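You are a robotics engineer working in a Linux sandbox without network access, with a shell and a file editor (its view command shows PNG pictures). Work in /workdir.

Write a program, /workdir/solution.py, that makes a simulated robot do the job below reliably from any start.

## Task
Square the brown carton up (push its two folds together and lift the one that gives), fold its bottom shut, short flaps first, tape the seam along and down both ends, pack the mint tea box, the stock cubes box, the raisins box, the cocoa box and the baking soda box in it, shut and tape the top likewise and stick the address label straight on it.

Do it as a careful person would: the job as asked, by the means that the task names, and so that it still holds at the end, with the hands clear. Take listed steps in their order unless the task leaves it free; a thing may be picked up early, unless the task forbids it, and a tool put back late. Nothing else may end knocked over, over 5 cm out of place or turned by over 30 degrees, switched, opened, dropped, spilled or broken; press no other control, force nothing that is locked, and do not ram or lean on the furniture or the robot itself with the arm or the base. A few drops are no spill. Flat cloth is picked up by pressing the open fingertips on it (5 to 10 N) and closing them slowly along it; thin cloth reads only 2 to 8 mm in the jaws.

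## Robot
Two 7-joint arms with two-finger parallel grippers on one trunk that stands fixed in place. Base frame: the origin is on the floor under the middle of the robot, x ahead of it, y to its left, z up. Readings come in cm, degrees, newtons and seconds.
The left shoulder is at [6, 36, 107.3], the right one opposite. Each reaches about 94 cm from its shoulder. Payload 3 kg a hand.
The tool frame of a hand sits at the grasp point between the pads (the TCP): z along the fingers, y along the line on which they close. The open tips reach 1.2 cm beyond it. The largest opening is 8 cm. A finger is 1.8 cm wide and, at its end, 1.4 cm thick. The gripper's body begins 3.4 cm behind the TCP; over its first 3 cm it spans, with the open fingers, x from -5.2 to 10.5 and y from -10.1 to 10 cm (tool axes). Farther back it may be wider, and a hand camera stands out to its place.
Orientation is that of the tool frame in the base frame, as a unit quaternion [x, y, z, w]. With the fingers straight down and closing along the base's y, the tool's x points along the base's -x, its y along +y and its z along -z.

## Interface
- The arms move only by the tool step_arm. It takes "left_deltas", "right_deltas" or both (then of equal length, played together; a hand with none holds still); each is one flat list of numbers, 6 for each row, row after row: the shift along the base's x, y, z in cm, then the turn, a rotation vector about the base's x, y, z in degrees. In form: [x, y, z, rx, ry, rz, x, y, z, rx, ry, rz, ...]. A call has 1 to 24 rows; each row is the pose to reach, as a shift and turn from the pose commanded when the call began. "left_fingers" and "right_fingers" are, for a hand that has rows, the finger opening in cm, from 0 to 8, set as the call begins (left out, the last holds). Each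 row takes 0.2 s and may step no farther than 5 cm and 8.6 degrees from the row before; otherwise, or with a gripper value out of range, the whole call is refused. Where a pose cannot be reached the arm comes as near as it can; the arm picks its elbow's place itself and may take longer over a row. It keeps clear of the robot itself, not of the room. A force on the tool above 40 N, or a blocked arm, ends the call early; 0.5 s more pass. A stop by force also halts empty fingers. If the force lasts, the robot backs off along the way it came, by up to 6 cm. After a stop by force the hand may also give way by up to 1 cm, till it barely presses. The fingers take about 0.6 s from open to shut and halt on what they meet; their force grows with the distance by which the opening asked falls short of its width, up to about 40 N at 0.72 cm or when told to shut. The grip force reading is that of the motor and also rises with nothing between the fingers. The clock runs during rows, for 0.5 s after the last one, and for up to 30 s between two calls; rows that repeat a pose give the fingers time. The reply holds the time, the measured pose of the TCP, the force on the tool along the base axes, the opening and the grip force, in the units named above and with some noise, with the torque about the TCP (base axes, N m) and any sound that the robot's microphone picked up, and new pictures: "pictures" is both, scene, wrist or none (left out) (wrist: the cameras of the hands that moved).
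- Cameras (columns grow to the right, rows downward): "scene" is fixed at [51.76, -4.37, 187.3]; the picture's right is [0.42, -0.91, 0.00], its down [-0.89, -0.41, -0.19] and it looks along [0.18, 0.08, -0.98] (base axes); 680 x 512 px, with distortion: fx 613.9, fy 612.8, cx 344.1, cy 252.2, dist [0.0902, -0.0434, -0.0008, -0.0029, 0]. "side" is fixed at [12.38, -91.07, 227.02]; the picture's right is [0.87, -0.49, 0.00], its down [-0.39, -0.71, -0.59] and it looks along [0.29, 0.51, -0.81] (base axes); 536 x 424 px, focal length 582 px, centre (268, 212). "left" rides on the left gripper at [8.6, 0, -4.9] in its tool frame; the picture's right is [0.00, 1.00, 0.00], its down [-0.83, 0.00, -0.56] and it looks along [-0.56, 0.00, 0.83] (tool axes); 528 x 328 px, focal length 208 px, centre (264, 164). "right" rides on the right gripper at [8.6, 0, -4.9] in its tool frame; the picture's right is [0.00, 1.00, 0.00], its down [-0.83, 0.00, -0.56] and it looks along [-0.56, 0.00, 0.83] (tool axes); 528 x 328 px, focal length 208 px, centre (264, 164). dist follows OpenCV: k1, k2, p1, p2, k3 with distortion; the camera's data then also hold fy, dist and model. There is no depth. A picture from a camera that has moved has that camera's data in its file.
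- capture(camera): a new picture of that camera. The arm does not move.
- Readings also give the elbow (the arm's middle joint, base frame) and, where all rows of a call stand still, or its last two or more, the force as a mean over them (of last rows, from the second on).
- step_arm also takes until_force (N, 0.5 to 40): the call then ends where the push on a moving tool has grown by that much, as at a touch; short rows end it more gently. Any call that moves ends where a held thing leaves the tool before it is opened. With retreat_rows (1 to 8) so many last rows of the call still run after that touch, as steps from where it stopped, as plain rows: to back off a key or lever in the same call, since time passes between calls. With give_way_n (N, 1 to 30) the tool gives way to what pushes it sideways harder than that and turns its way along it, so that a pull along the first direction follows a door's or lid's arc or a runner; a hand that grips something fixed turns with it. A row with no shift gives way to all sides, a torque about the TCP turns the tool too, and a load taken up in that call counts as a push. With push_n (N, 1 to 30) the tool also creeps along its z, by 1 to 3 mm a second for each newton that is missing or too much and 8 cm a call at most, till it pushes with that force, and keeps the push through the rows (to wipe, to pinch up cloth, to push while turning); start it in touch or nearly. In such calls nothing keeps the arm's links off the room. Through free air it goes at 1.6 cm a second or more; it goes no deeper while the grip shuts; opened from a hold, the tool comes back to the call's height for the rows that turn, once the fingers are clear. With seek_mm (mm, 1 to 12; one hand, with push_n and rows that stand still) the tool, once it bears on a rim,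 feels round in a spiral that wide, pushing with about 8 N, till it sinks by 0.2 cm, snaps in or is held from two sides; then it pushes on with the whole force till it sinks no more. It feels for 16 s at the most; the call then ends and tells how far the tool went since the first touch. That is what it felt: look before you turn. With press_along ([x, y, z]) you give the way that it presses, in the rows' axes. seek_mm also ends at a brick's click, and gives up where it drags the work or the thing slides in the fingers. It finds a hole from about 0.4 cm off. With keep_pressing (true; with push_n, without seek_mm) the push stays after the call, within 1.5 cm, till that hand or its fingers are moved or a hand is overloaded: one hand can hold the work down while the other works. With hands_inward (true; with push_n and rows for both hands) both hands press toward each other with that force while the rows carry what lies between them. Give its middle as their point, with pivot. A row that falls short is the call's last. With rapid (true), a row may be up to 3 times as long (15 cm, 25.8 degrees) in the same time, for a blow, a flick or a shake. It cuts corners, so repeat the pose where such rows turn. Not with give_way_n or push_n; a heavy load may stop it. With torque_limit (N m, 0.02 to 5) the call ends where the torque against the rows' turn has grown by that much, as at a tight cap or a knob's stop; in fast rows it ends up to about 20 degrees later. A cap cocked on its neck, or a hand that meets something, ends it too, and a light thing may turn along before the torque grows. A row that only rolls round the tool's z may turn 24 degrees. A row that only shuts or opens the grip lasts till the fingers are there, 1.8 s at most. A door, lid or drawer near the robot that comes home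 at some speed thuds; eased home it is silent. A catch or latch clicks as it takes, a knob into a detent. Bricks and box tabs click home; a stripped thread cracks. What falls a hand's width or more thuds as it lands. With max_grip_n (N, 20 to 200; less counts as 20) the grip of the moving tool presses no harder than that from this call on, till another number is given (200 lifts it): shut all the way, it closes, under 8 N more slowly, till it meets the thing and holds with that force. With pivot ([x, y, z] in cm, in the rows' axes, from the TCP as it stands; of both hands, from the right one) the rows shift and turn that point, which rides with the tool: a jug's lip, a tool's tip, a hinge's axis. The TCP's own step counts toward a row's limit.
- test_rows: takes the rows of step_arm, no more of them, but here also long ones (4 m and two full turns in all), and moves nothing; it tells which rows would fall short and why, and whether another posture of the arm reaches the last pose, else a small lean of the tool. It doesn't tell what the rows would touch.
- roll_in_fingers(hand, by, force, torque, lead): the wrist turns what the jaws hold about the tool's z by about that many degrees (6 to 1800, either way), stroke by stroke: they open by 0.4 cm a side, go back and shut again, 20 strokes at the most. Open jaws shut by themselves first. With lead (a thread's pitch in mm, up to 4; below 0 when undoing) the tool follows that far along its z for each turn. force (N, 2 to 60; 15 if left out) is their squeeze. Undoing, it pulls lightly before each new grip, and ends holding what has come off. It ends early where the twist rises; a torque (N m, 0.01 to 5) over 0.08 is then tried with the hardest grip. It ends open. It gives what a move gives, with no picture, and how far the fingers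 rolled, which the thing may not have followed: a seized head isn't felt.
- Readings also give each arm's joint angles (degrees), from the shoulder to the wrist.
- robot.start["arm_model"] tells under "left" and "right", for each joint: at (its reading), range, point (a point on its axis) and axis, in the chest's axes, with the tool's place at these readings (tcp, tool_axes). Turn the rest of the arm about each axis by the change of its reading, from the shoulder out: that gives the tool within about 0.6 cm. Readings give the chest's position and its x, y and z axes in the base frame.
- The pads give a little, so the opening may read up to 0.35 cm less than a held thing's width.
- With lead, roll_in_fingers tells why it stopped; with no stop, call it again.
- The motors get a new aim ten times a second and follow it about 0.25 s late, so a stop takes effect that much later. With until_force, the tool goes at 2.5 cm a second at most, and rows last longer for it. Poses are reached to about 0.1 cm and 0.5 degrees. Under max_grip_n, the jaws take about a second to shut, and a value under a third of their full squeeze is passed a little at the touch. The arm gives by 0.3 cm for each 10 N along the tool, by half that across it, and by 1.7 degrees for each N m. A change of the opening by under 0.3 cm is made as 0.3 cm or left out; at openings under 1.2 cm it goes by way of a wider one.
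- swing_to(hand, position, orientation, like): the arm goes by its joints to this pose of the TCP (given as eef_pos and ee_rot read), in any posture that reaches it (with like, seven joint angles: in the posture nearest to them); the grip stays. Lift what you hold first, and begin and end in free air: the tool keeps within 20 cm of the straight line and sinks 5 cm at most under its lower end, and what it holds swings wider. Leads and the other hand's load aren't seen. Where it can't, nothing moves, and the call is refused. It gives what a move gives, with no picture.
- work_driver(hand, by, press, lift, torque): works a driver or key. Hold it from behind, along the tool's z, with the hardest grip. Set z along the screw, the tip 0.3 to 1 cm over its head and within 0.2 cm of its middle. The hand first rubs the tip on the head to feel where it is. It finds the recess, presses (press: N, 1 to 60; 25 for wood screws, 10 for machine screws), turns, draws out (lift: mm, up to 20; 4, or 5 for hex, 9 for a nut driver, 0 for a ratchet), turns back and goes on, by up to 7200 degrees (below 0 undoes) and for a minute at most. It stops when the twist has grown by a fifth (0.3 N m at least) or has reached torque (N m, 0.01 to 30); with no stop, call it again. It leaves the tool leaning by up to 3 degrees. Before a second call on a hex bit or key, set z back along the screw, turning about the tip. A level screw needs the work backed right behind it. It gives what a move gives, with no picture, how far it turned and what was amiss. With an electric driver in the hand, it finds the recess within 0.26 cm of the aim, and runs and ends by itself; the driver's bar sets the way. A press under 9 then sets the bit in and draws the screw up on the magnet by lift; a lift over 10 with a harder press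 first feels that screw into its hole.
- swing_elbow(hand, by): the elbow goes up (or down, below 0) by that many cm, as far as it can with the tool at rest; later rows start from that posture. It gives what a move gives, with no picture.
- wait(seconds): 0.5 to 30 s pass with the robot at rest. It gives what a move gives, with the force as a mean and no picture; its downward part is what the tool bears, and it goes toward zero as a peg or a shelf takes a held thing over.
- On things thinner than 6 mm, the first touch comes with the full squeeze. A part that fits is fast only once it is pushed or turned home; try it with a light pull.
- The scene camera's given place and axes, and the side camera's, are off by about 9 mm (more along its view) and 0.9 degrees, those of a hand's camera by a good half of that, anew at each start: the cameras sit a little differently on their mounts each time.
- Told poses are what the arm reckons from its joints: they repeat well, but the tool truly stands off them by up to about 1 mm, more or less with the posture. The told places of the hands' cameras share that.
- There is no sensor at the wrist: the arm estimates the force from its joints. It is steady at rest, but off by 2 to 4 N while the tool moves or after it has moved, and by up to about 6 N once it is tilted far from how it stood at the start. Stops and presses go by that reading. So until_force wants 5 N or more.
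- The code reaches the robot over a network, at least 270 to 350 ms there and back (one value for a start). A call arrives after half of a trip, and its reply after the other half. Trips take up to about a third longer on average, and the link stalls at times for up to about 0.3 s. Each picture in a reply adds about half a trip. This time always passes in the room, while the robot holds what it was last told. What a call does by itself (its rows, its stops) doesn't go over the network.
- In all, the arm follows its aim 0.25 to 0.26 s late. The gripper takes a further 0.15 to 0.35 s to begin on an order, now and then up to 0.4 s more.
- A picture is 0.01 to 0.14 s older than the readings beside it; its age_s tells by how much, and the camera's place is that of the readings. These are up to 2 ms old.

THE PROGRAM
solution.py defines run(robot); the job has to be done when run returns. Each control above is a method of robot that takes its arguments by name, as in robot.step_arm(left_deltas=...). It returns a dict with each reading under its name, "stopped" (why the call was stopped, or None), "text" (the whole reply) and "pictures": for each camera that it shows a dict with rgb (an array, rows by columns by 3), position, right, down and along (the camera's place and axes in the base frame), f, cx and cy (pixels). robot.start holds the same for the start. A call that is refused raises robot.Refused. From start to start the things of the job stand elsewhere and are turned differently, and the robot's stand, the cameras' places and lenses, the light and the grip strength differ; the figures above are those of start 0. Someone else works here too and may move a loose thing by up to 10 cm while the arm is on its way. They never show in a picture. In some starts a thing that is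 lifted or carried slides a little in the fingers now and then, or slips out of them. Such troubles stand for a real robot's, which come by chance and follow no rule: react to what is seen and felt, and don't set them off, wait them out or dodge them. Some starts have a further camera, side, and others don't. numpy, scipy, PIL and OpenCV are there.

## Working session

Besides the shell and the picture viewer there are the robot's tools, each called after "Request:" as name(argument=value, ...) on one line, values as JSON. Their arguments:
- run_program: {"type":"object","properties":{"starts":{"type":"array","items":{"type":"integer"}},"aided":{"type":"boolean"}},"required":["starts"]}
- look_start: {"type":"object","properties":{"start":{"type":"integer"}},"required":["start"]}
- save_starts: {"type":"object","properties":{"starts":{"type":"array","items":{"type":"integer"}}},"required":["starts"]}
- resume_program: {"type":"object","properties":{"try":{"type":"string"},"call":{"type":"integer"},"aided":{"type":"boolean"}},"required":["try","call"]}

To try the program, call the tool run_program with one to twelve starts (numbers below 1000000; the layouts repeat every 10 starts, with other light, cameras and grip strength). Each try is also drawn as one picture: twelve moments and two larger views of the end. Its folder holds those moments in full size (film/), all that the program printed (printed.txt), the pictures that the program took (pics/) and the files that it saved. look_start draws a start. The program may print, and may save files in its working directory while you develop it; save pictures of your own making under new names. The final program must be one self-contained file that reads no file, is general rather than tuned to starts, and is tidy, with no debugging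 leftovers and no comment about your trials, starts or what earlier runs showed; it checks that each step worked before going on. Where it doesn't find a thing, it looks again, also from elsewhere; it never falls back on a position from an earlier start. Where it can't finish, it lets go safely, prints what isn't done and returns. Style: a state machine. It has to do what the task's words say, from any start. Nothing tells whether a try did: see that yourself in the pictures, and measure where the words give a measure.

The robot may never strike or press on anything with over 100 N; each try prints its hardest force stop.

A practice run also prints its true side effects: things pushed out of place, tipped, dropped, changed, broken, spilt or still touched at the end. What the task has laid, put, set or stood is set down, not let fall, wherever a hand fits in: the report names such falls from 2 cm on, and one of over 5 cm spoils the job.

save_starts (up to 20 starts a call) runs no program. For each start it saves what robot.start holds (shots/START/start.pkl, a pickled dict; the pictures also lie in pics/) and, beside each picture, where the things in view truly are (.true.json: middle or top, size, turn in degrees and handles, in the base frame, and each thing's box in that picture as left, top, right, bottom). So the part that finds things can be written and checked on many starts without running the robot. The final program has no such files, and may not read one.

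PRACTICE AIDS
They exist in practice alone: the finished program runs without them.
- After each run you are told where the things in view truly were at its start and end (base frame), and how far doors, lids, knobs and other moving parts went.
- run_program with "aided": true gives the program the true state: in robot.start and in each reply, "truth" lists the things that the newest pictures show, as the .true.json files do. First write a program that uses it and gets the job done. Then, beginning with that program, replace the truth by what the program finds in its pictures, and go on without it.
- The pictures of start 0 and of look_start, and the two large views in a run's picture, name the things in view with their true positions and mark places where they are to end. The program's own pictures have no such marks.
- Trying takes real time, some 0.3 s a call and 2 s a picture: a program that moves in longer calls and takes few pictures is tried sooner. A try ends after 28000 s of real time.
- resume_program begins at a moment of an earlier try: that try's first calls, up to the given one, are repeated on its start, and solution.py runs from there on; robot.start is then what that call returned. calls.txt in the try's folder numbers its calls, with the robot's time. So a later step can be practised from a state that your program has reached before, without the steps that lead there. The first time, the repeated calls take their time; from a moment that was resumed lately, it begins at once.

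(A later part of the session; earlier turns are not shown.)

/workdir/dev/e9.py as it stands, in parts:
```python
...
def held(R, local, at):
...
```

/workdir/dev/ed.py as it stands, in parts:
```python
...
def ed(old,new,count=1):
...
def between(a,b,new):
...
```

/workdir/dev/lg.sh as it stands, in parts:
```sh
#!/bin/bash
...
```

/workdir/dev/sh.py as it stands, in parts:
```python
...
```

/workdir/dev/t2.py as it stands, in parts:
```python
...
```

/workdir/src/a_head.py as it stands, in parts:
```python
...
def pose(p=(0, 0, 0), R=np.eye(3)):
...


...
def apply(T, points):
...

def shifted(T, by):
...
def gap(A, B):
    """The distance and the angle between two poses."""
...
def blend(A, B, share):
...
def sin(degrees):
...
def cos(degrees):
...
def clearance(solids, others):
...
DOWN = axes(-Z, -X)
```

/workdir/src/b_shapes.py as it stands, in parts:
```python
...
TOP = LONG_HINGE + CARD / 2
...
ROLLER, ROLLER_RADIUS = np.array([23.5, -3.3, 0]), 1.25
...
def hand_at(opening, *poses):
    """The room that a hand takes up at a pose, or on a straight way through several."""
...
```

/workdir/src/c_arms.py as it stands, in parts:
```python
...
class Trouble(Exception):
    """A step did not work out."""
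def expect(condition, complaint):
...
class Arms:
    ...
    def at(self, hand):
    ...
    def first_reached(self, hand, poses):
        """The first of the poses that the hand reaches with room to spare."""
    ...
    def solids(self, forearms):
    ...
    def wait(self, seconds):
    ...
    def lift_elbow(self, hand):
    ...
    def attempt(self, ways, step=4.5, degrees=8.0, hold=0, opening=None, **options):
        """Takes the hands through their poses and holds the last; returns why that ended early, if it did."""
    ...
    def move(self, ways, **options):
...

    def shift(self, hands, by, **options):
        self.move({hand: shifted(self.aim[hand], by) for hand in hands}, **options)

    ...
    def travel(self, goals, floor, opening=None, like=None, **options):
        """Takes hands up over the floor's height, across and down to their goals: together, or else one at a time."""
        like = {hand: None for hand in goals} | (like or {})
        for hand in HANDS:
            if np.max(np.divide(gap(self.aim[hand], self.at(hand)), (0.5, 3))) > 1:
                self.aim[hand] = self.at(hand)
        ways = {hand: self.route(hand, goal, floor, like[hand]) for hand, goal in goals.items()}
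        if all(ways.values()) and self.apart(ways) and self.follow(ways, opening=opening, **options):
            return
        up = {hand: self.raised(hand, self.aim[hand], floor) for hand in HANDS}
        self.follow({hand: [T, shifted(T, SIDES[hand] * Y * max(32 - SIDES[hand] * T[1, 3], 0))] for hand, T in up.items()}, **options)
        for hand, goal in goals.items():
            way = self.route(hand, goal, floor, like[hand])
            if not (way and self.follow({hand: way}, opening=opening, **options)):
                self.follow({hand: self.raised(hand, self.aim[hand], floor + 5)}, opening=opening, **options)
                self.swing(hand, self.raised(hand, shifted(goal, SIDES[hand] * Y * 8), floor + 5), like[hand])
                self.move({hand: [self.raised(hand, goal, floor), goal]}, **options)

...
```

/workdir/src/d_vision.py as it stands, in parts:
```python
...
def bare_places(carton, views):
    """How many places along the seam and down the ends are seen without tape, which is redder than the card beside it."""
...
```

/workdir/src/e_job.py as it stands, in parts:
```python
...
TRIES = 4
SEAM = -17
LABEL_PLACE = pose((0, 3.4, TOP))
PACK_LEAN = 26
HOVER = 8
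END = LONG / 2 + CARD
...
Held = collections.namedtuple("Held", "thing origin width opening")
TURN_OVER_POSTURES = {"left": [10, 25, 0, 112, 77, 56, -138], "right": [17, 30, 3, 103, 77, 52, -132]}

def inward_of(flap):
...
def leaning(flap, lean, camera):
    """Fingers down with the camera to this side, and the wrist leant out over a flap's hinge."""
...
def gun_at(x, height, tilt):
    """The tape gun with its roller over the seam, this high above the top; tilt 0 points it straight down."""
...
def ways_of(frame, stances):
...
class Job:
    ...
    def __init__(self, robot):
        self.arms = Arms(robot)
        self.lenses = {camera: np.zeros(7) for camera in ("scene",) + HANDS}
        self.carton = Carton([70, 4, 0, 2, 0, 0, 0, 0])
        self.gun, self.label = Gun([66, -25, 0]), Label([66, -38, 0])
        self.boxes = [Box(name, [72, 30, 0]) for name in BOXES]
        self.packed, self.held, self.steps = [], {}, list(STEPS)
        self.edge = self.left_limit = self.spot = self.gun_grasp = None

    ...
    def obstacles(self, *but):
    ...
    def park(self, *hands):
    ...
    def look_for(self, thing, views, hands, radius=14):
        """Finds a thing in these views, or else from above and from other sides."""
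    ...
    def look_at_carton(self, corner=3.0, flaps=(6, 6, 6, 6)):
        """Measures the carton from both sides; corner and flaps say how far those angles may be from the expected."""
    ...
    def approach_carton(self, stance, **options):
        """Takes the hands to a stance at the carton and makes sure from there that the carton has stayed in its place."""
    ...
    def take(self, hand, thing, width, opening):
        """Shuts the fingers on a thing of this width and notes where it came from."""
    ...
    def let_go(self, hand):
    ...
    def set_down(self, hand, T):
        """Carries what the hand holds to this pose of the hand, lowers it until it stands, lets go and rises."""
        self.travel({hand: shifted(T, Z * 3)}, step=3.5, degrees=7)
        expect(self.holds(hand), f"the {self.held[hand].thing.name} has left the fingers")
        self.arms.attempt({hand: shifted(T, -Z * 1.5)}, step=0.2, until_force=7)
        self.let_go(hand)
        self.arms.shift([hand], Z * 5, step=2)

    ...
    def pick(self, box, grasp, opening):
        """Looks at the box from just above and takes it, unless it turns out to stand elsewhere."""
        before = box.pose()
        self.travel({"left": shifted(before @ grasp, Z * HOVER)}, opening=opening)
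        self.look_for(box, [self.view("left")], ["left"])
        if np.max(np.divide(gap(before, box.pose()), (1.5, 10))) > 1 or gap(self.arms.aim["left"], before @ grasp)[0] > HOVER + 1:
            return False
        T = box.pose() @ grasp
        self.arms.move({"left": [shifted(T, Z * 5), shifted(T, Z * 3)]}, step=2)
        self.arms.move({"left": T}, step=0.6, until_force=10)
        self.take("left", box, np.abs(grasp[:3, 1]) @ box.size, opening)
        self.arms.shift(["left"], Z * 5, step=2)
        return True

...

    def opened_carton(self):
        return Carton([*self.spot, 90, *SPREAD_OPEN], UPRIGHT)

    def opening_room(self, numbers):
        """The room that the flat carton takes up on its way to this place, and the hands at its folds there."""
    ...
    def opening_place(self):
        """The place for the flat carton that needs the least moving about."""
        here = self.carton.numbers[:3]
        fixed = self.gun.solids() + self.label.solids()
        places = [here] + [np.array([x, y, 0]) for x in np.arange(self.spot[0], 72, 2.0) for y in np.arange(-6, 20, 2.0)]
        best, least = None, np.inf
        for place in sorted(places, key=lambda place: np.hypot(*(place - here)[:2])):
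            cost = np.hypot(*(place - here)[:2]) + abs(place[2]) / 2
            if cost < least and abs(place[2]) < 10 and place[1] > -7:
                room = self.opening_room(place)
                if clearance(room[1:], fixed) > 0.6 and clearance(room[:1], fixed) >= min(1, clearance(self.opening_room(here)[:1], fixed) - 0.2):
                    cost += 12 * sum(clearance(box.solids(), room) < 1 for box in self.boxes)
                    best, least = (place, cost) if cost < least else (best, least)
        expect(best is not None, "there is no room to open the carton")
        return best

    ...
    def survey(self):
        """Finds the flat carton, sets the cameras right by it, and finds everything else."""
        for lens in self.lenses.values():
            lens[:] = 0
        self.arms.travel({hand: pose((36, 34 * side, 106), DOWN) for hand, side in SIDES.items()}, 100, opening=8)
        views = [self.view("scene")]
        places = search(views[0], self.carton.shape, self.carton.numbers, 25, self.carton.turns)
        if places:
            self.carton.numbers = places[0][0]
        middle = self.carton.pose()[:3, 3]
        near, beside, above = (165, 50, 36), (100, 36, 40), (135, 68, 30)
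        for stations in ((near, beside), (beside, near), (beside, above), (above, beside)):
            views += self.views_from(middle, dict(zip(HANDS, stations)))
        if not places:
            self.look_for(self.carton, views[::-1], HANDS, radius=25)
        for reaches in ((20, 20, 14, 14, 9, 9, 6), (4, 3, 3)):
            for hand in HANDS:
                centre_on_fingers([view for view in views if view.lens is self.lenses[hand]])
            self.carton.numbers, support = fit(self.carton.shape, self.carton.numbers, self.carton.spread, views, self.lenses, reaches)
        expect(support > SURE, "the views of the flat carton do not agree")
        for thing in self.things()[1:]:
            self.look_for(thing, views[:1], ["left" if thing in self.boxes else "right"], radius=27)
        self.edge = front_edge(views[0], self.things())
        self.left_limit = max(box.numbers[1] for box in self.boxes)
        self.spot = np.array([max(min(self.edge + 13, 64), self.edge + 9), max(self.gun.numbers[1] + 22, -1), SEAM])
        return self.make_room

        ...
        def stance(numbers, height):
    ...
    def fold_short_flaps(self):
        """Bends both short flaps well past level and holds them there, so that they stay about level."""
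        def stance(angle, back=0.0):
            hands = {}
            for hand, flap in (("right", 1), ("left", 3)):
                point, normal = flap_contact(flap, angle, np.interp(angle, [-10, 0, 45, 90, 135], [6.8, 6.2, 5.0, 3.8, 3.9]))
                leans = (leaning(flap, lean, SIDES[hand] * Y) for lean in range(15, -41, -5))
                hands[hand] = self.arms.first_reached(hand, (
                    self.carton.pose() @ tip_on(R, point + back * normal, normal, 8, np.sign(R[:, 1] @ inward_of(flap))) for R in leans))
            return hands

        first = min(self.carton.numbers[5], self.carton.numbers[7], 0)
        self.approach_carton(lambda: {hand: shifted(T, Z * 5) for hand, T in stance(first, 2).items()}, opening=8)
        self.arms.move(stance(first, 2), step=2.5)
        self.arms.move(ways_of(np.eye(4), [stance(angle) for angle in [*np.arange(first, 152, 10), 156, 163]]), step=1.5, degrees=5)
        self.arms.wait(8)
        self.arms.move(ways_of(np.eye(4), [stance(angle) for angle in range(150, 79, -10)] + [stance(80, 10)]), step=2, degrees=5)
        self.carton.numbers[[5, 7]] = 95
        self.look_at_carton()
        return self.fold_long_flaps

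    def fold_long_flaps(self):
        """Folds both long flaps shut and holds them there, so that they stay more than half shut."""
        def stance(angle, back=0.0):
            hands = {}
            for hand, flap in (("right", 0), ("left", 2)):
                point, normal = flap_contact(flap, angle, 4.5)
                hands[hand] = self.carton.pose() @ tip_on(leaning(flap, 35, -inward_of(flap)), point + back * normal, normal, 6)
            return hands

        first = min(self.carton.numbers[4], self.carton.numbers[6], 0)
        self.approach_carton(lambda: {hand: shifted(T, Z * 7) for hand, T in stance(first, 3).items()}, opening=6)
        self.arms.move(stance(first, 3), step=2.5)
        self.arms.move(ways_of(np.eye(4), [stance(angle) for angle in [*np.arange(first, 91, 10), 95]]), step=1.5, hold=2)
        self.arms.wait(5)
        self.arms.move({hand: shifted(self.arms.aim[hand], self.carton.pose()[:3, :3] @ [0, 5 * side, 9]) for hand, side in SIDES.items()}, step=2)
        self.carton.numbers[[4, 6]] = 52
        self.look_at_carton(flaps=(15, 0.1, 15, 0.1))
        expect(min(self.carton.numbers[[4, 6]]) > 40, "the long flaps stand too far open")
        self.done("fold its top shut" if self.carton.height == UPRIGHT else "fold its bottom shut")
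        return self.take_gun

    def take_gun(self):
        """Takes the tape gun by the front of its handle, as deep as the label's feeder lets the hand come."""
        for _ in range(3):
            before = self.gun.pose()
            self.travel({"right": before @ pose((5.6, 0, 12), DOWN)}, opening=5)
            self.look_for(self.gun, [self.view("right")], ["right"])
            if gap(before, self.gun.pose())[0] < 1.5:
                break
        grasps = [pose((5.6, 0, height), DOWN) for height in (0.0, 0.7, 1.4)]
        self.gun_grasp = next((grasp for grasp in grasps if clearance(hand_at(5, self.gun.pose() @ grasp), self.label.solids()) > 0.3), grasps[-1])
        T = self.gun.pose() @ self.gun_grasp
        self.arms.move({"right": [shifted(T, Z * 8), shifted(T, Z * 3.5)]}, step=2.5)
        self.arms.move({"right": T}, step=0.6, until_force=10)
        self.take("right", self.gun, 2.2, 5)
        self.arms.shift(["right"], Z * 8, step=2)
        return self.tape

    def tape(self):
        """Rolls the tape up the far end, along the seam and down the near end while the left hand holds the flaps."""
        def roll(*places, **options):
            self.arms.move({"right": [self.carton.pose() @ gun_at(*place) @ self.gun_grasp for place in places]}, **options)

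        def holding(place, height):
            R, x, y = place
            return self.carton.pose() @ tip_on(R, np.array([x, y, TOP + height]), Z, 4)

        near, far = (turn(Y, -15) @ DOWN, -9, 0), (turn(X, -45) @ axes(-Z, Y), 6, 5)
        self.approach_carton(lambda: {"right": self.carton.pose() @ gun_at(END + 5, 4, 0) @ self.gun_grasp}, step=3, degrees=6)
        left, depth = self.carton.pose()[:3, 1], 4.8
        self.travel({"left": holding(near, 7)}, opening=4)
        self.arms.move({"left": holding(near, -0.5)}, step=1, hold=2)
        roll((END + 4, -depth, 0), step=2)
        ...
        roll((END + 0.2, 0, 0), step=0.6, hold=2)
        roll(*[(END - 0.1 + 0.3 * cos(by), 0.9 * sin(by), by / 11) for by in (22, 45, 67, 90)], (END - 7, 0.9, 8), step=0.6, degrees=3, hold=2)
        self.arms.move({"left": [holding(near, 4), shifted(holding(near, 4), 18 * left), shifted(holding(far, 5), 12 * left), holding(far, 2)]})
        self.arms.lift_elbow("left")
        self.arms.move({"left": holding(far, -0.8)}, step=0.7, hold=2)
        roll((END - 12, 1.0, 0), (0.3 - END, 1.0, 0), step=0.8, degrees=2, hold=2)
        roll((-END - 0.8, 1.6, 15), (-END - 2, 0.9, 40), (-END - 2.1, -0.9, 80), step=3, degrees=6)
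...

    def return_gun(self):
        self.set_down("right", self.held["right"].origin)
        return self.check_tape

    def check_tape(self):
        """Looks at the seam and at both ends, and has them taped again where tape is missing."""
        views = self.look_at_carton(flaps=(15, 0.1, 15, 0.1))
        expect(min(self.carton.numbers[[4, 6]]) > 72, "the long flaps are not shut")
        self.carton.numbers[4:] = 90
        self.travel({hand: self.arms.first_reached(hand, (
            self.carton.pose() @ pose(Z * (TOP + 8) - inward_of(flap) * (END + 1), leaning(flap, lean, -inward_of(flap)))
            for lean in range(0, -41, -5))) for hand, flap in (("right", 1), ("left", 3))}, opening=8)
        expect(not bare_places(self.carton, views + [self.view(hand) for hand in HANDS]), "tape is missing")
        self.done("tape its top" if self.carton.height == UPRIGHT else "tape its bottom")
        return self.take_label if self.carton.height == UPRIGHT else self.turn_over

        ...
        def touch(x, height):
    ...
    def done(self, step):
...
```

```bash
cd /workdir/dev; cat ed.py; cat > e30.py <<'E'
from ed import *
ed('SEAM = -17','SEAM = -12')
ed('''        best, least = None, np.inf
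        for place in sorted(places, key=lambda place: np.hypot(*(place - here)[:2])):
            cost = np.hypot(*(place - here)[:2]) + abs(place[2]) / 2
            if cost < least and abs(place[2]) < 10 and place[1] > -7:
                room = self.opening_room(place)
                if clearance(room[1:], fixed) > 0.6 and clearance(room[:1], fixed) >= min(1, clearance(self.opening_room(here)[:1], fixed) - 0.2):
                    cost += 12 * sum(clearance(box.solids(), room) < 1 for box in self.boxes)
''','''        margin = min(1, clearance(self.opening_room(here)[:1], fixed) - 0.2)
        best, least = None, np.inf
        for place in sorted(places, key=lambda place: np.hypot(*(place - here)[:2])):
            moved = place is not here
            cost = np.hypot(*(place - here)[:2]) + abs(place[2]) / 2 + 4 * moved
            if cost < least and abs(place[2]) < 10 and place[1] > -7:
                room = self.opening_room(place)
                if clearance(room[1:], fixed) > 0.6 + 0.6 * moved and clearance(room[:1], fixed) >= margin:
                    cost += 12 * sum(clearance(box.solids(), room) < 1 for box in self.boxes)
''')
ed('self.edge + 9),','self.edge + 9.5),')
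ed('''    def shift(self, hands, by, **options):''','''    def touch(self, hand, goal, step, force):
        """Goes straight toward the goal until the push on the hand grows by this force; returns whether it did."""
        start = self.aim[hand]
        stop = self.attempt({hand: goal}, step=step, until_force=force)
        expect(not stop or "as was asked" in stop, f"a move ended early: {stop}")
        if stop:
            way, gone = (T[:3, 3] - start[:3, 3] for T in (goal, self.at(hand)))
            self.aim[hand] = blend(start, goal, gone @ way / (way @ way))
        return bool(stop)

    def shift(self, hands, by, **options):''')
ed('(0.5, 3))) > 1','(0.35, 2))) > 1')
ed('''self.arms.attempt({hand: shifted(T, -Z * 1.5)}, step=0.2, until_force=7)''','''self.arms.touch(hand, shifted(T, -Z * 1.5), step=0.2, force=7)''')
ed('''self.arms.move({"left": T}, step=0.6, until_force=10)''','''expect(not self.arms.touch("left", T, step=0.6, force=10), f"the fingers do not get round the {box.name} box")''')
between('''        first = min(self.carton.numbers[5], self.carton.numbers[7], 0)
''','''    def fold_long_flaps''','''        def hover():
            return {hand: shifted(T, Z * 5) for hand, T in stance(first, 2).items()}

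        first = min(self.carton.numbers[5], self.carton.numbers[7], 0)
        self.approach_carton(hover, opening=8)
        self.arms.move(stance(first, 2), step=2.5)
        self.arms.move(ways_of(np.eye(4), [stance(angle) for angle in [*np.arange(first, 152, 10), 156, 163]]), step=1.5, degrees=5)
        self.arms.wait(8)
        self.carton.numbers[[5, 7]] = 95
        self.arms.move(ways_of(np.eye(4), [stance(angle) for angle in range(150, 79, -10)] + [hover()]), step=2, degrees=5)
        self.look_at_carton()
        return self.fold_long_flaps

''')
between('''    def take_gun(self):''','''    def tape(self):''','''    def take_gun(self):
        """Takes the tape gun deep in the fingers, after sliding it out from beside the label's feeder if need be."""
        self.look_at_gun()
        if self.gun_home is None:
            self.gun_home = self.gun.numbers.copy()
        free = self.free_place(self.gun.numbers)
        if not np.array_equal(free, self.gun.numbers):
            self.slide_gun(free)
            return self.take_gun
        self.grip_gun(GUN_GRASP)
        self.gun_grasp = GUN_GRASP
        self.arms.shift(["right"], Z * 8, step=2)
        return self.tape

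''')
ed('''    def opened_carton(self):''','''    # The tape gun

    def look_at_gun(self):
        """Takes the right hand over the gun's handle and measures the gun from there."""
        for _ in range(3):
            before = self.gun.pose()
            self.travel({"right": before @ shifted(GUN_GRASP, Z * 12)}, opening=GUN_OPENING)
            view = self.view("right")
            self.look_for(self.gun, [view], ["right"])
            if gap(before, self.gun.pose())[0] < 1.5 and gap(self.arms.aim["right"], before @ GUN_GRASP)[0] < 13:
                return
        raise Trouble("the tape gun does not stay in its place")

    def free_place(self, numbers):
        """The nearest place for the gun at which the hand has room to take it deep in the fingers."""
        others = self.obstacles(self.gun)
        moves = sorted((np.array([x, y, 0]) for x in np.arange(-9, 9.5) for y in np.arange(-9, 9.5)), key=np.linalg.norm)
        for by in moves:
            T = self.gun.pose(numbers + by) @ GUN_GRASP
            room = hand_at(GUN_OPENING, T, shifted(T, Z * HOVER)) + self.gun.solids(numbers + by) * by.any()
            if clearance(room, others) > 0.3 + 0.5 * by.any():
                return numbers + by
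        raise Trouble("there is no room for the hand at the tape gun")

    def grip_gun(self, grasp):
        T = self.gun.pose() @ grasp
        self.arms.move({"right": shifted(T, Z * 3.5)}, step=2.5)
        expect(not self.arms.touch("right", T, step=0.6, force=10), "the fingers do not get round the gun's handle")
        self.take("right", self.gun, 2.2, GUN_OPENING)

    def slide_gun(self, numbers):
        """Slides the gun over the table by the top of its handle, where the hand's body passes over the feeder."""
        grasp = shifted(GUN_GRASP, Z * 1.5)
        self.grip_gun(grasp)
        self.arms.move({"right": self.gun.pose(numbers) @ grasp}, step=0.6, degrees=3)
        self.let_go("right")
        self.gun.numbers = numbers.copy()
        self.arms.shift(["right"], Z * 5, step=2)

    # The flat carton

    def opened_carton(self):''')
ed('''PACK_LEAN = 26''','''GUN_GRASP, GUN_OPENING = pose((5.6, 0, 0), DOWN), 4.2
PACK_LEAN = 26''')
ed('''TURN_OVER_POSTURES =''','''TAPING_POSTURE = {"right": [2, 44, 19, 70, 92, 54, 63]}
TURN_OVER_POSTURES =''')
ed('self.spot = self.gun_grasp = None','self.spot = self.gun_grasp = self.gun_home = None')
ed('''@ self.gun_grasp}, step=3, degrees=6)
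''','''@ self.gun_grasp}, step=3, degrees=6, like=TAPING_POSTURE)
        self.arms.lift_elbow("right")
''')
ed('''        roll(*[(END - 0.1 + 0.3 * cos(by), 0.9 * sin(by), by / 11) for by in (22, 45, 67, 90)], (END - 7, 0.9, 8), step=0.6, degrees=3, hold=2)
''','''        roll((END + 0.6, 1, 3), (END + 0.2, 2.0, 6), (END - 1, 2.2, 8), step=0.6, degrees=3, hold=2)
        feel_top()
        roll((END - 1, PRESSED, 8), (END - 7, PRESSED, 8), step=0.6, hold=2)
''')
ed('''roll((END - 12, 1.0, 0), (0.3 - END, 1.0, 0), step''','''roll((END - 12, PRESSED, 0), (0.3 - END, PRESSED, 0), step''')
ed('''        def holding(place, height):''','''        def feel_top():
            """Lowers the roller onto the carton, which tells how far along its handle the gun is held."""
            expect(self.arms.touch("right", self.carton.pose() @ gun_at(END - 1, -0.5, 8) @ self.gun_grasp, step=0.1, force=6),
                   "the roller does not meet the carton")
            height = apply(self.arms.aim["right"] @ np.linalg.inv(self.gun_grasp), ROLLER)[2] - self.carton.height - TOP
            self.gun_grasp = shifted(self.gun_grasp, X * (ROLLER_RADIUS - height))

        def holding(place, height):''')
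ed('''PACK_LEAN = 26''','''PRESSED = ROLLER_RADIUS - 0.35
PACK_LEAN = 26''')
between('''    def return_gun(self):''','''    def check_tape''','''    def return_gun(self):
        """Lays the gun back where it was found."""
        self.gun.numbers = self.free_place(self.gun_home)
        self.set_down("right", self.gun.pose() @ self.gun_grasp)
        if not np.array_equal(self.gun.numbers, self.gun_home):
            self.slide_gun(self.gun_home)
        self.gun_home = None
        return self.check_tape

''')
between('''        self.travel({hand: self.arms.first_reached(hand, (
            self.carton.pose() @ pose(Z * (TOP + 8)''','''        self.done("tape its top"''','''        for hand, other, flap in (("left", "right", 3), ("right", "left", 1)):
            out = -inward_of(flap)
            poses = (self.carton.pose() @ pose(Z * (TOP + 8) + out * (END + 1), leaning(flap, lean, out)) for lean in range(0, -41, -5))
            self.park(other)
            self.travel({hand: self.arms.first_reached(hand, poses)}, opening=8)
            views.append(self.view(hand))
        expect(not bare_places(self.carton, views), "tape is missing")
''')
E
python3 e30.py; python3 t4.py 2>&1 | tail -30 | cut -c1-200
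```

```text
import glob
def ed(old,new,count=1):
    hits=[f for f in glob.glob('/workdir/src/*.py') if old in open(f).read()]
    assert len(hits)==1,(hits,old[:60])
    s=open(hits[0]).read(); assert count==0 or s.count(old)==count,(s.count(old),old[:60])
    open(hits[0],'w').write(s.replace(old,new))
def between(a,b,new):
    hits=[f for f in glob.glob('/workdir/src/*.py') if a in open(f).read()]
    assert len(hits)==1,(hits,a)
    s=open(hits[0]).read(); i=s.index(a); j=s.index(b,i+1) if b else len(s)
    open(hits[0],'w').write(s[:i]+new+s[j:])
      -> [63.5 16.4 -5. ]
   open at [71. -6.  0.] 1.8
3 spot [ 64.    5.8 -12. ] flat [71. 13.  0.]
   pick mint tea [  57.7   35.3 -165. ] tilt 0 7.5
      -> [  57.7   35.3 -165. ]
   pick cocoa [  69.6   39.8 -124. ] tilt 0 7.0
      -> [  69.6   39.8 -124. ]
   open at [68. 16.  0.] 4.1
4 spot [ 64.    0.8 -12. ] flat [65.   8.6 -4. ]
   pick raisins [84.2  9.3 16. ] tilt 28 8
      -> [84.2  9.3 16. ]
   open at [65.   8.6 -4. ] 1.4
5 spot [ 64  -1 -12] flat [71.  3.  0.]
   pick mint tea [62.8 29.2  9. ] tilt 0 7.5
      -> [62.8 29.2  9. ]
   open at [66.  4.  0.] 1.2
6 spot [ 64  -1 -12] flat [65.8  4.2  8. ]
   pick mint tea [ 60.7  31.1 122. ] tilt 0 7.5
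      -> [ 60.7  31.1 122. ]
   open at [64.  6.  0.] 1.7
7 spot [ 64  -1 -12] flat [69.9  3.6 12. ]
   open at [68.  4.  0.] 0.5
8 spot [ 64.   -0.9 -12. ] flat [71.  3.  0.]
   pick mint tea [ 67.2  27.9 135. ] tilt 0 8
      -> [ 67.2  27.9 135. ]
   pick baking soda [55.1 16.6 72. ] tilt 0 8
      -> [55.1 16.6 72. ]
   open at [70.  6.  0.] 3.3
9 spot [ 64  -1 -12] flat [71. -2.  0.]
   open at [66. -2.  0.] 0.4
```

```bash
cd /workdir/dev; ./build.py resume=048_start4:120 stop=turn_over
```

```text
/workdir/runs/048_start4/state_120_take_gun.pkl
```

Request:
resume_program(try="runs/048_start4", call=120, aided=true)

```text
start 4: the program ran to its end; ended at 258 s after 2 calls; force stops 0; side effects: none; picture: runs/049_start4/film.png
truly, at the start (base frame, cm): mint tea box middle [86.2, 22.9, 76.0], turned 31.0 degrees; brown carton inside top [61.2, 16.1, 81.8], turned -94.0 degrees; stock cubes box middle [67.4, 44.1, 75.3], turned -78.0 degrees; raisins box middle [84.2, 9.3, 75.6], turned 16.0 degrees; cocoa box middle [78.7, 45.8, 76.0], turned -113.0 degrees; baking soda box middle [91.5, 34.9, 75.5], turned -95.0 degrees; address label middle [61.5, -33.0, 81.5], turned -90.0 degrees; brown carton back bottom flap middle [55.6, 1.5, 75.1], turned to 0.0 degrees (shut 90.0, open 0.0); brown carton left bottom flap middle [57.4, 19.9, 74.8], turned to 0.0 degrees (shut 90.0, open 0.0); brown carton front bottom flap middle [56.8, 16.5, 74.2], turned to 0.0 degrees (shut 90.0, open 0.0); brown carton back wall middle [64.5, 0.8, 75.1], turned to 178.0 degrees (shut 90.0, open 0.0); brown carton left wall middle [65.9, 19.3, 74.8], turned to 2.0 degrees (shut 90.0, open 0.0)
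truly, at the end (base frame, cm): brown carton middle [67.3, 7.7, 86.6], turned 163.0 degrees; mint tea box middle [86.2, 22.9, 76.0], turned 31.0 degrees; brown carton inside top [65.0, 0.4, 91.1], turned 163.0 degrees; stock cubes box middle [67.4, 44.1, 75.3], turned -78.0 degrees; raisins box middle [83.0, 33.5, 75.6], turned 90.0 degrees; cocoa box middle [78.7, 45.8, 76.0], turned -113.0 degrees; baking soda box middle [91.5, 34.9, 75.5], turned -95.0 degrees; address label middle [61.5, -33.0, 81.5], turned -90.0 degrees; green tape gun middle [72.9, -19.5, 76.9], turned 0.0 degrees; brown carton back wall middle [62.2, -6.7, 86.6], turned to 92.5 degrees (shut 90.0, open 0.0); label feeder middle [64.1, -33.0, 77.7], turned -90.0 degrees; brown carton back bottom flap middle [63.0, -3.9, 94.1], turned to 51.2 degrees (shut 90.0, open 0.0); brown carton left wall middle [75.4, -2.8, 86.6], turned to 87.5 degrees (shut 90.0, open 0.0); brown carton front bottom flap middle [66.4, 4.9, 94.1], turned to 50.9 degrees (shut 90.0, open 0.0); brown carton back top flap middle [62.2, -6.7, 77.8], turned to 1.3 degrees (shut 90.0, open 0.0); brown carton left bottom flap middle [71.8, -1.5, 91.1], turned to 93.7 degrees (shut 90.0, open 0.0)
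truly, parts that move: brown carton back bottom flap turns from 90 (shut) to 0 (open) degrees: 0 at the start, -2.4 to 88.8 on the way, 51.2 at the end; brown carton left bottom flap turns from 90 (shut) to 0 (open) degrees: 0 at the start, 0 to 154.9 on the way, 93.7 at the end; brown carton front bottom flap turns from 90 (shut) to 0 (open) degrees: 0 at the start, -1.5 to 88.3 on the way, 50.9 at the end; brown carton back wall turns from 90 (shut) to 0 (open) degrees: 178 at the start, 45 to 178 on the way, 92.5 at the end; brown carton left wall turns from 90 (shut) to 0 (open) degrees: 2 at the start, 2 to 135 on the way, 87.5 at the end; brown carton back top flap turns from 90 (shut) to 0 (open) degrees: 0 at the start, -0.2 to 1.4 on the way, 1.3 at the end; brown carton front top flap turns from 90 (shut) to 0 (open) degrees: 0 at the start, 0 to 0.9 on the way, 0.9 at the end; brown carton left top flap turns from 90 (shut) to 0 (open) degrees: 0 at the start, 0 to 0 on the way, 0 at the end
free_place:room = hand_at(GUN_OPENING, T, shifted(T, Z * HOVER)) + self < take_gun:free = self.free_place(self.gun.numbers) < state:return method(self) < run:state = state() < run:job.run(getattr(job, name)) TypeError("can't multiply sequence by non-int of type 'numpy.bool'")
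```

```bash
cd /workdir/dev; python3 - <<'E'
from ed import *
ed('''            room = hand_at(GUN_OPENING, T, shifted(T, Z * HOVER)) + self.gun.solids(numbers + by) * by.any()
            if clearance(room, others) > 0.3 + 0.5 * by.any():''','''            room = hand_at(GUN_OPENING, T, shifted(T, Z * HOVER))
            if clearance(room + self.gun.solids(numbers + by), others) > 0.8 or (not by.any() and clearance(room, others) > 0.3):''')
E
./build.py resume=048_start4:120 stop=turn_over
```

```text
/workdir/runs/048_start4/state_120_take_gun.pkl
```

Request:
resume_program(try="runs/048_start4", call=120, aided=true)

```text
start 4: the program ran to its end; ended at 542 s after 121 calls; force stops 0; side effects: none; picture: runs/050_start4/film.png
truly, at the start (base frame, cm): mint tea box middle [86.2, 22.9, 76.0], turned 31.0 degrees; brown carton inside top [61.2, 16.1, 81.8], turned -94.0 degrees; stock cubes box middle [67.4, 44.1, 75.3], turned -78.0 degrees; raisins box middle [84.2, 9.3, 75.6], turned 16.0 degrees; cocoa box middle [78.7, 45.8, 76.0], turned -113.0 degrees; baking soda box middle [91.5, 34.9, 75.5], turned -95.0 degrees; address label middle [61.5, -33.0, 81.5], turned -90.0 degrees; brown carton back bottom flap middle [55.6, 1.5, 75.1], turned to 0.0 degrees (shut 90.0, open 0.0); brown carton left bottom flap middle [57.4, 19.9, 74.8], turned to 0.0 degrees (shut 90.0, open 0.0); brown carton front bottom flap middle [56.8, 16.5, 74.2], turned to 0.0 degrees (shut 90.0, open 0.0); brown carton back wall middle [64.5, 0.8, 75.1], turned to 178.0 degrees (shut 90.0, open 0.0); brown carton left wall middle [65.9, 19.3, 74.8], turned to 2.0 degrees (shut 90.0, open 0.0)
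truly, at the end (base frame, cm): brown carton middle [67.2, 6.9, 86.6], turned 170.0 degrees; mint tea box middle [86.2, 22.9, 76.0], turned 31.0 degrees; brown carton inside top [65.8, -0.6, 91.1], turned 170.0 degrees; stock cubes box middle [67.4, 44.1, 75.3], turned -78.0 degrees; raisins box middle [83.0, 33.5, 75.6], turned 90.0 degrees; cocoa box middle [78.7, 45.8, 76.0], turned -113.0 degrees; baking soda box middle [91.5, 34.9, 75.5], turned -95.0 degrees; address label middle [61.5, -33.0, 81.5], turned -90.0 degrees; brown carton left bottom flap middle [72.8, -1.7, 91.1], turned to 93.6 degrees (shut 90.0, open 0.0); brown carton left wall middle [76.5, -2.6, 86.6], turned to 87.4 degrees (shut 90.0, open 0.0); brown carton front bottom flap middle [66.5, 3.2, 91.7], turned to 90.4 degrees (shut 90.0, open 0.0); brown carton back bottom flap middle [64.5, -4.3, 91.7], turned to 90.3 degrees (shut 90.0, open 0.0); brown carton back wall middle [63.8, -8.1, 86.6], turned to 92.6 degrees (shut 90.0, open 0.0); brown carton right bottom flap middle [58.2, 0.6, 91.1], turned to 93.3 degrees (shut 90.0, open 0.0); brown carton left top flap middle [76.5, -2.6, 78.2], turned to 0.0 degrees (shut 90.0, open 0.0); brown carton front top flap middle [67.2, 6.8, 77.8], turned to 1.3 degrees (shut 90.0, open 0.0)
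truly, parts that move: brown carton back bottom flap turns from 90 (shut) to 0 (open) degrees: 0 at the start, 0 to 90.4 on the way, 90.3 at the end; brown carton left bottom flap turns from 90 (shut) to 0 (open) degrees: 0 at the start, 0 to 93.7 on the way, 93.6 at the end; brown carton front bottom flap turns from 90 (shut) to 0 (open) degrees: 0 at the start, 0 to 90.4 on the way, 90.4 at the end; brown carton back wall turns from 90 (shut) to 0 (open) degrees: 178 at the start, 92.5 to 178 on the way, 92.6 at the end; brown carton left wall turns from 90 (shut) to 0 (open) degrees: 2 at the start, 2 to 87.5 on the way, 87.4 at the end; brown carton right bottom flap turns from 90 (shut) to 0 (open) degrees: 93.4 at the start, 93.3 to 93.4 on the way, 93.3 at the end; brown carton right wall turns from 90 (shut) to 0 (open) degrees: 87.5 at the start, 87.4 to 87.5 on the way, 87.4 at the end; brown carton back top flap turns from 90 (shut) to 0 (open) degrees: 1.3 at the start, 1.1 to 1.3 on the way, 1.1 at the end
check_tape: tape is missing
halted
```

```bash
cd /workdir/dev; ./lg.sh 050 120 200 190 q
```

```text
#121 rf=4.2 |r p=[69.4 -21.1 88.9] F=[-0.1 -0.3 -1.3] o=4.17 q=[8, 30, 6, 104, -4, 46, 14] 
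 fit tape gun 1 views [63.7 -21.4 1.9] -> [63.8 -21.2 1.1] 0.73
#123 |r p=[69.4 -21.1 81.9] F=[-0.9 -0.6 -0.4] o=4.17 q=[9, 38, 5, 104, -4, 39, 15] 
#124 until_force=10 |r p=[69.4 -21.1 78.4] F=[-0.2 -0.4 0.7] o=4.17 q=[9, 42, 4, 102, -5, 36, 15] 
#125 rf=0.0 |r p=[69.4 -21.1 78.4] F=[0.7 -0.2 -0.4] o=2.2 q=[9, 42, 4, 102, -5, 36, 15] 
#126 |r p=[73.4 -22.2 78.4] F=[-1.5 0.5 0.6] o=2.2 q=[8, 47, 4, 92, -4, 41, 13] 
#127 rf=4.2 |r p=[73.4 -22.1 78.4] F=[-1.4 0.8 0.9] o=4.2 q=[8, 47, 4, 92, -5, 41, 13] 
#128 |r p=[73.4 -22.2 83.4] F=[0.7 -1.5 -0.3] o=4.2 q=[8, 42, 5, 94, -4, 45, 13] 
== take_gun
#129 rf=4.2 |r p=[73.4 -22.1 88.9] F=[1.0 -0.4 -0.3] o=4.2 q=[8, 36, 5, 94, -4, 50, 13] 
 fit tape gun 1 views [67.8 -22.2 1.1] -> [67.8 -22.3 2.3] 0.74
#131 |r p=[73.4 -22.1 80.4] F=[-0.3 -0.7 0.1] o=4.2 q=[8, 45, 4, 93, -4, 43, 12] 
#132 until_force=10 |r p=[73.4 -22.2 76.9] F=[0.2 -0.9 0.4] o=4.2 q=[8, 49, 4, 92, -5, 40, 12] 
#133 rf=0.0 |r p=[73.4 -22.2 77.0 ] F=[0.1 -1.0 1.7] o=2.2 q=[8, 49, 4, 92, -5, 40, 12] 
#134 |r p=[73.4 -22.2 84.8] F=[-0.6 -1.6 -5.0 ] o=2.2 q=[8, 40, 4, 93, -4, 47, 12] 
== tape
#135 |r p=[79.9 -11.4 115.5] F=[-1.5 -1.1 -3.9] o=2.2 q=[-3, 29, 17, 81, 55, 54, 51] 
#136 |r p=[83.5 -5.3 113.8] F=[-0.9 -0.8 -3.5] o=2.2 q=[-7, 44, 29, 73, 87, 53, 62] 
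 fit carton 1 views [64.7 0.5 -17.2 87.9 51.9 95.5 51.6 95.8] -> [64.7 0.4 -17.2 87.9 51.9 95.5 51.6 95.8] 0.82
#138 swing_elbow hand=right by=25 |r p=[83.4 -5.3 113.8] F=[-0.9 0.2 -4.2] o=2.2 q=[-2, 42, 21, 73, 91, 56, 62] right hand OOR: row 1
#139 lf=4.0 |l p=[56.7 3.1 100.2] F=[0.0 1.6 0.8] o=3.99 q=[-17, 13, 52, 123, -24, 37, 33] 
#140 |l p=[56.6 3.0 93.2] F=[0.8 0.2 11.3] o=3.92 q=[-12, 22, 45, 124, -38, 31, 43] 
#141 |r p=[82.5 -5.0 105.0 ] F=[-2.6 -0.6 -3.0 ] o=2.2 q=[-3, 47, 22, 77, 94, 57, 52] 
#142 |r p=[80.3 -4.4 105.0 ] F=[-2.6 -0.2 -4.5] o=2.2 q=[-2, 43, 21, 83, 98, 57, 50] 
#143 |r p=[79.0 -4.1 105.0 ] F=[3.4 -1.2 -4.5] o=2.2 q=[-3, 41, 22, 87, 99, 57, 46] heard: rip
#144 |r p=[78.9 -4.0 109.9] F=[1.8 -2.5 -2.8] o=2.2 q=[-3, 37, 22, 87, 98, 56, 51] heard: rip, rip
#145 |r p=[75.3 -2.7 112.3] F=[-1.5 -0.5 -4.0 ] o=2.2 q=[-4, 30, 24, 95, 102, 55, 43] 
#146 until_force=6 |r p=[75.3 -2.8 110.9] F=[-0.9 -1.3 -1.9] o=2.2 q=[-4, 30, 24, 95, 102, 56, 41] stopped in row 18 TOUCH
#147 |r p=[69.6 -1.0 110.9] F=[-1.4 -1.3 3.2] o=2.2 q=[-5, 23, 27, 107, 108, 56, 36] heard: rip, rip
#148 |l p=[71.9 3.8 95.8] F=[-0.8 -0.5 -0.2] o=3.99 q=[-28, 69, 70, 81, -19, 59, -81] 
#149 swing_elbow hand=left by=25 |l p=[71.9 3.8 95.8] F=[1.6 0.7 -1.1] o=3.99 q=[-5, 45, 30, 81, 28, 61, -105] left hand OOR: row 1
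#150 |l p=[71.9 3.8 93.3] F=[-0.8 2.1 7.5] o=4.03 q=[-4, 47, 28, 81, 29, 60, -107] 
#151 |r p=[57.1 2.8 110.3] F=[-3.8 -0.7 1.3] o=2.2 q=[-4, 7, 32, 127, 123, 57, 36] heard: rip, rip, rip
#152 |r p=[35.9 9.4 97.2] F=[-2.2 -0.3 -3.2] o=2.2 q=[7, 8, 42, 150, 153, 66, -74] 
#153 |r p=[37.2 8.9 97.2] F=[-7.8 0.5 -3.1] o=2.2 q=[6, 9, 40, 149, 151, 66, -73] heard: rip
#154 |r p=[37.2 9.0 93.3] F=[-6.0 0.2 -2.0 ] o=2.2 q=[7, 18, 38, 148, 148, 69, -80] 
#155 |r p=[45.9 6.3 103.3] F=[-5.5 -0.7 -4.7] o=2.2 q=[-1, 4, 39, 142, 138, 61, -14] heard: snap
#156 |r p=[36.3 9.3 103.2] F=[-1.2 -2.0 -2.9] o=2.2 q=[6, -5, 44, 150, 153, 61, -18] 
#157 |l p=[77.2 20.7 101.8] F=[0.5 1.0 1.0 ] o=3.99 q=[-15, 48, 26, 65, 25, 82, -108] 
== return_gun
#158 |r p=[73.8 -22.1 86.8] F=[0.5 -0.3 -4.4] o=2.2 q=[-2, 40, 17, 93, -14, 50, 19] 
#159 |r p=[73.7 -22.1 79.9] F=[0.0 -0.8 -3.2] o=2.2 q=[-1, 47, 15, 92, -16, 43, 20] 
#160 until_force=7 |r p=[73.8 -22.1 77.0 ] F=[0.9 0.1 -2.8] o=2.2 q=[0, 50, 14, 90, -16, 41, 20] stopped in row 18 TOUCH
#161 rf=4.2 |r p=[73.8 -22.1 77.0 ] F=[0.6 -1.6 0.5] o=4.2 q=[0, 50, 14, 90, -16, 41, 20] 
#162 |r p=[73.8 -22.1 82.0 ] F=[0.2 -1.2 -0.2] o=4.2 q=[-1, 45, 15, 92, -15, 45, 19] 
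#163 |r p=[73.4 -22.1 81.9] F=[0.8 -1.3 -0.4] o=4.2 q=[-1, 44, 15, 93, -15, 44, 19] 
#164 until_force=10 |r p=[73.4 -22.1 78.4] F=[0.0 -0.6 0.3] o=4.2 q=[0, 48, 14, 92, -16, 42, 20] 
#165 rf=0.0 |r p=[73.4 -22.1 78.4] F=[1.6 -1.9 -1.3] o=2.2 q=[0, 48, 14, 92, -16, 42, 20] 
#166 |r p=[69.4 -21.1 78.4] F=[-1.1 0.0 0.0 ] o=2.2 q=[0, 43, 14, 102, -16, 37, 22] 
#167 rf=4.2 |r p=[69.4 -21.1 78.4] F=[0.7 0.0 0.0 ] o=4.2 q=[0, 43, 14, 102, -16, 37, 22] 
#168 |r p=[69.4 -21.1 83.3] F=[0.7 -0.1 -0.1] o=4.2 q=[-1, 37, 15, 103, -14, 41, 21] 
== check_tape
#169 |l p=[60.9 17.4 108.0 ] F=[0.5 0.5 0.1] o=3.99 q=[-7, 2, 23, 117, 14, 55, -68] |r p=[52.1 -11.2 108.0 ] F=[-0.3 -0.9 -0.1] o=4.2 q=[-2, -12, 28, 133, 14, 45, -25] 
 fit carton 3 views [64.7 0.5 -17.2 87.9 90.0 90.0 90.0 90.0 ] -> [64.9 -0.3 -13.6 87.7 84.5 90.0 85.9 90.0 ] 0.82
#173 |r p=[36.0 -34.0 105.9] F=[0.5 -0.2 -0.4] o=4.2 q=[-15, -48, 18, 160, 14, 67, -9] 
#174 lf=8.0 |l p=[53.0 2.7 99.8] F=[-0.2 0.9 1.0 ] o=8.01 q=[9, 10, 27, 118, -6, 53, 27] 
#176 |l p=[36.0 34.1 105.9] F=[0.0 -1.4 -1.0 ] o=8.01 q=[-2, -46, 5, 161, 4, 65, 0] 
#177 rf=8.0 |r p=[77.0 -3.2 99.8] F=[-0.5 -0.5 1.2] o=7.98 q=[9, 47, 28, 65, -30, 66, -128] 
!! tape is missing
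#179 |l p=[36.0 34.0 106.] F=[-1.1 0.1 0.2] o=8.01 q=[-2, -46, 5, 160, 4, 66, 0] |r p=[36.0 -34.0 106.] F=[0.9 0.4 0.7] o=7.98 q=[-15, -48, 18, 160, 14, 67, -9] 
#180 |l p=[60.0 16.2 108.0 ] F=[-0.6 2.3 1.0 ] o=8.01 q=[17, 1, 1, 118, 14, 54, -64] |r p=[53.0 -12.9 108.0 ] F=[-1.4 -0.3 0.6] o=7.98 q=[-3, -12, 28, 132, 14, 46, -31] 
 fit carton 3 views [64.9 -0.3 -13.6 87.7 90.0 90.0 90.0 90.0 ] -> [65.0 -0.4 -13.2 87.7 84.1 84.6 86.4 90.0 ] 0.85
== take_gun
#184 rf=4.2 |r p=[69.4 -21.1 89.0 ] F=[-1.0 -0.9 1.3] o=4.2 q=[-2, 31, 16, 104, -12, 47, 19] 
 fit tape gun 1 views [63.8 -21.2 1.1] -> [64.1 -21.3 2.3] 0.70
#186 |r p=[69.7 -21.1 82.0 ] F=[-0.3 -1.1 1.1] o=4.2 q=[0, 39, 14, 102, -14, 41, 20] 
#187 until_force=10 |r p=[69.8 -21.1 78.5] F=[-1.0 -0.2 0.6] o=4.2 q=[0, 43, 14, 101, -16, 38, 21] 
#188 rf=0.0 |r p=[69.7 -21.1 78.4] F=[-0.2 -1.3 0.5] o=2.2 q=[0, 43, 14, 101, -16, 38, 21] 
#189 |r p=[73.7 -22.2 78.5] F=[-2.0 -1.7 2.9] o=2.2 q=[0, 49, 14, 91, -16, 43, 18] 
#190 rf=4.2 |r p=[73.7 -22.1 78.5] F=[-0.5 -0.7 -0.5] o=4.2 q=[0, 49, 14, 91, -16, 43, 18] 
#191 |r p=[73.8 -22.1 83.5] F=[-0.2 -0.6 0.0 ] o=4.2 q=[-1, 43, 15, 92, -14, 47, 17] 
== take_gun
#192 rf=4.2 |r p=[73.7 -22.1 88.9] F=[-0.8 -1.1 1.2] o=4.2 q=[-1, 38, 15, 92, -12, 52, 16] 
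 fit tape gun 1 views [68.1 -22.3 2.3] -> [68.2 -22.4 3.4] 0.72
#194 |r p=[73.7 -22.1 80.5] F=[0.5 0.0 0.0 ] o=4.2 q=[-1, 47, 15, 91, -16, 44, 17] 
#195 until_force=10 |r p=[73.7 -22.1 77.0 ] F=[0.4 -0.7 1.1] o=4.2 q=[0, 50, 14, 90, -16, 42, 18] 
#196 rf=0.0 |r p=[73.7 -22.1 77.0 ] F=[0.0 -1.3 0.6] o=2.2 q=[0, 50, 14, 90, -16, 42, 17] 
#197 |r p=[73.6 -22.1 84.9] F=[-0.5 -1.2 -4.4] o=2.2 q=[-2, 42, 16, 92, -14, 48, 16] 
== tape
#198 |r p=[80.7 -10.4 112.6] F=[-2.4 -0.6 -5.1] o=2.2 q=[-15, 38, 35, 78, 47, 51, 54] 
#199 |r p=[84.0 -4.9 113.8] F=[-1.5 -1.1 -3.4] o=2.2 q=[-14, 52, 44, 68, 69, 51, 68] 
 fit carton 1 views [65.0 -0.4 -13.2 87.7 84.1 84.6 86.4 90.0 ] -> [65.0 -0.4 -13.2 87.8 84.1 84.6 86.4 90.0 ] 0.84
```

```bash
cd /workdir/dev; python3 sh.py 050 170,171,175,178 1 2; ./lg.sh 050 200 230 150 | grep -E "rip|snap|fit"
```

```text
[(170, 'left'), (171, 'right'), (175, 'left'), (178, 'right')]
 fit carton 1 views [65.0 -0.4 -13.2 87.7 84.1 84.6 86.4 90.0 ] -> [65.0 -0.4 -13.2 87.8 84.1 84.6 86.4 90.0 ] 0.84
#206 |r p=[79.6 -4.0 105.1] F=[4.5 -2.9 -3.7] o=2.2 heard: rip
#207 |r p=[79.4 -3.9 110.0 ] F=[1.1 -1.9 -2.1] o=2.2 heard: rip, rip
#210 |r p=[70.0 -1.6 111.0 ] F=[-0.5 -0.9 5.7] o=2.2 heard: rip, rip
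#214 |r p=[57.3 1.4 110.5] F=[-4.3 1.2 2.9] o=2.2 heard: rip, rip, rip
#216 |r p=[36.8 6.2 97.1] F=[-7.1 0.3 -5.4] o=2.2 heard: rip
#217 |r p=[36.9 6.1 93.3] F=[-5.7 0.4 -2.9] o=2.2 heard: rip
#218 |r p=[45.7 4.0 103.4] F=[-5.0 0.2 -4.2] o=2.2 heard: snap
```

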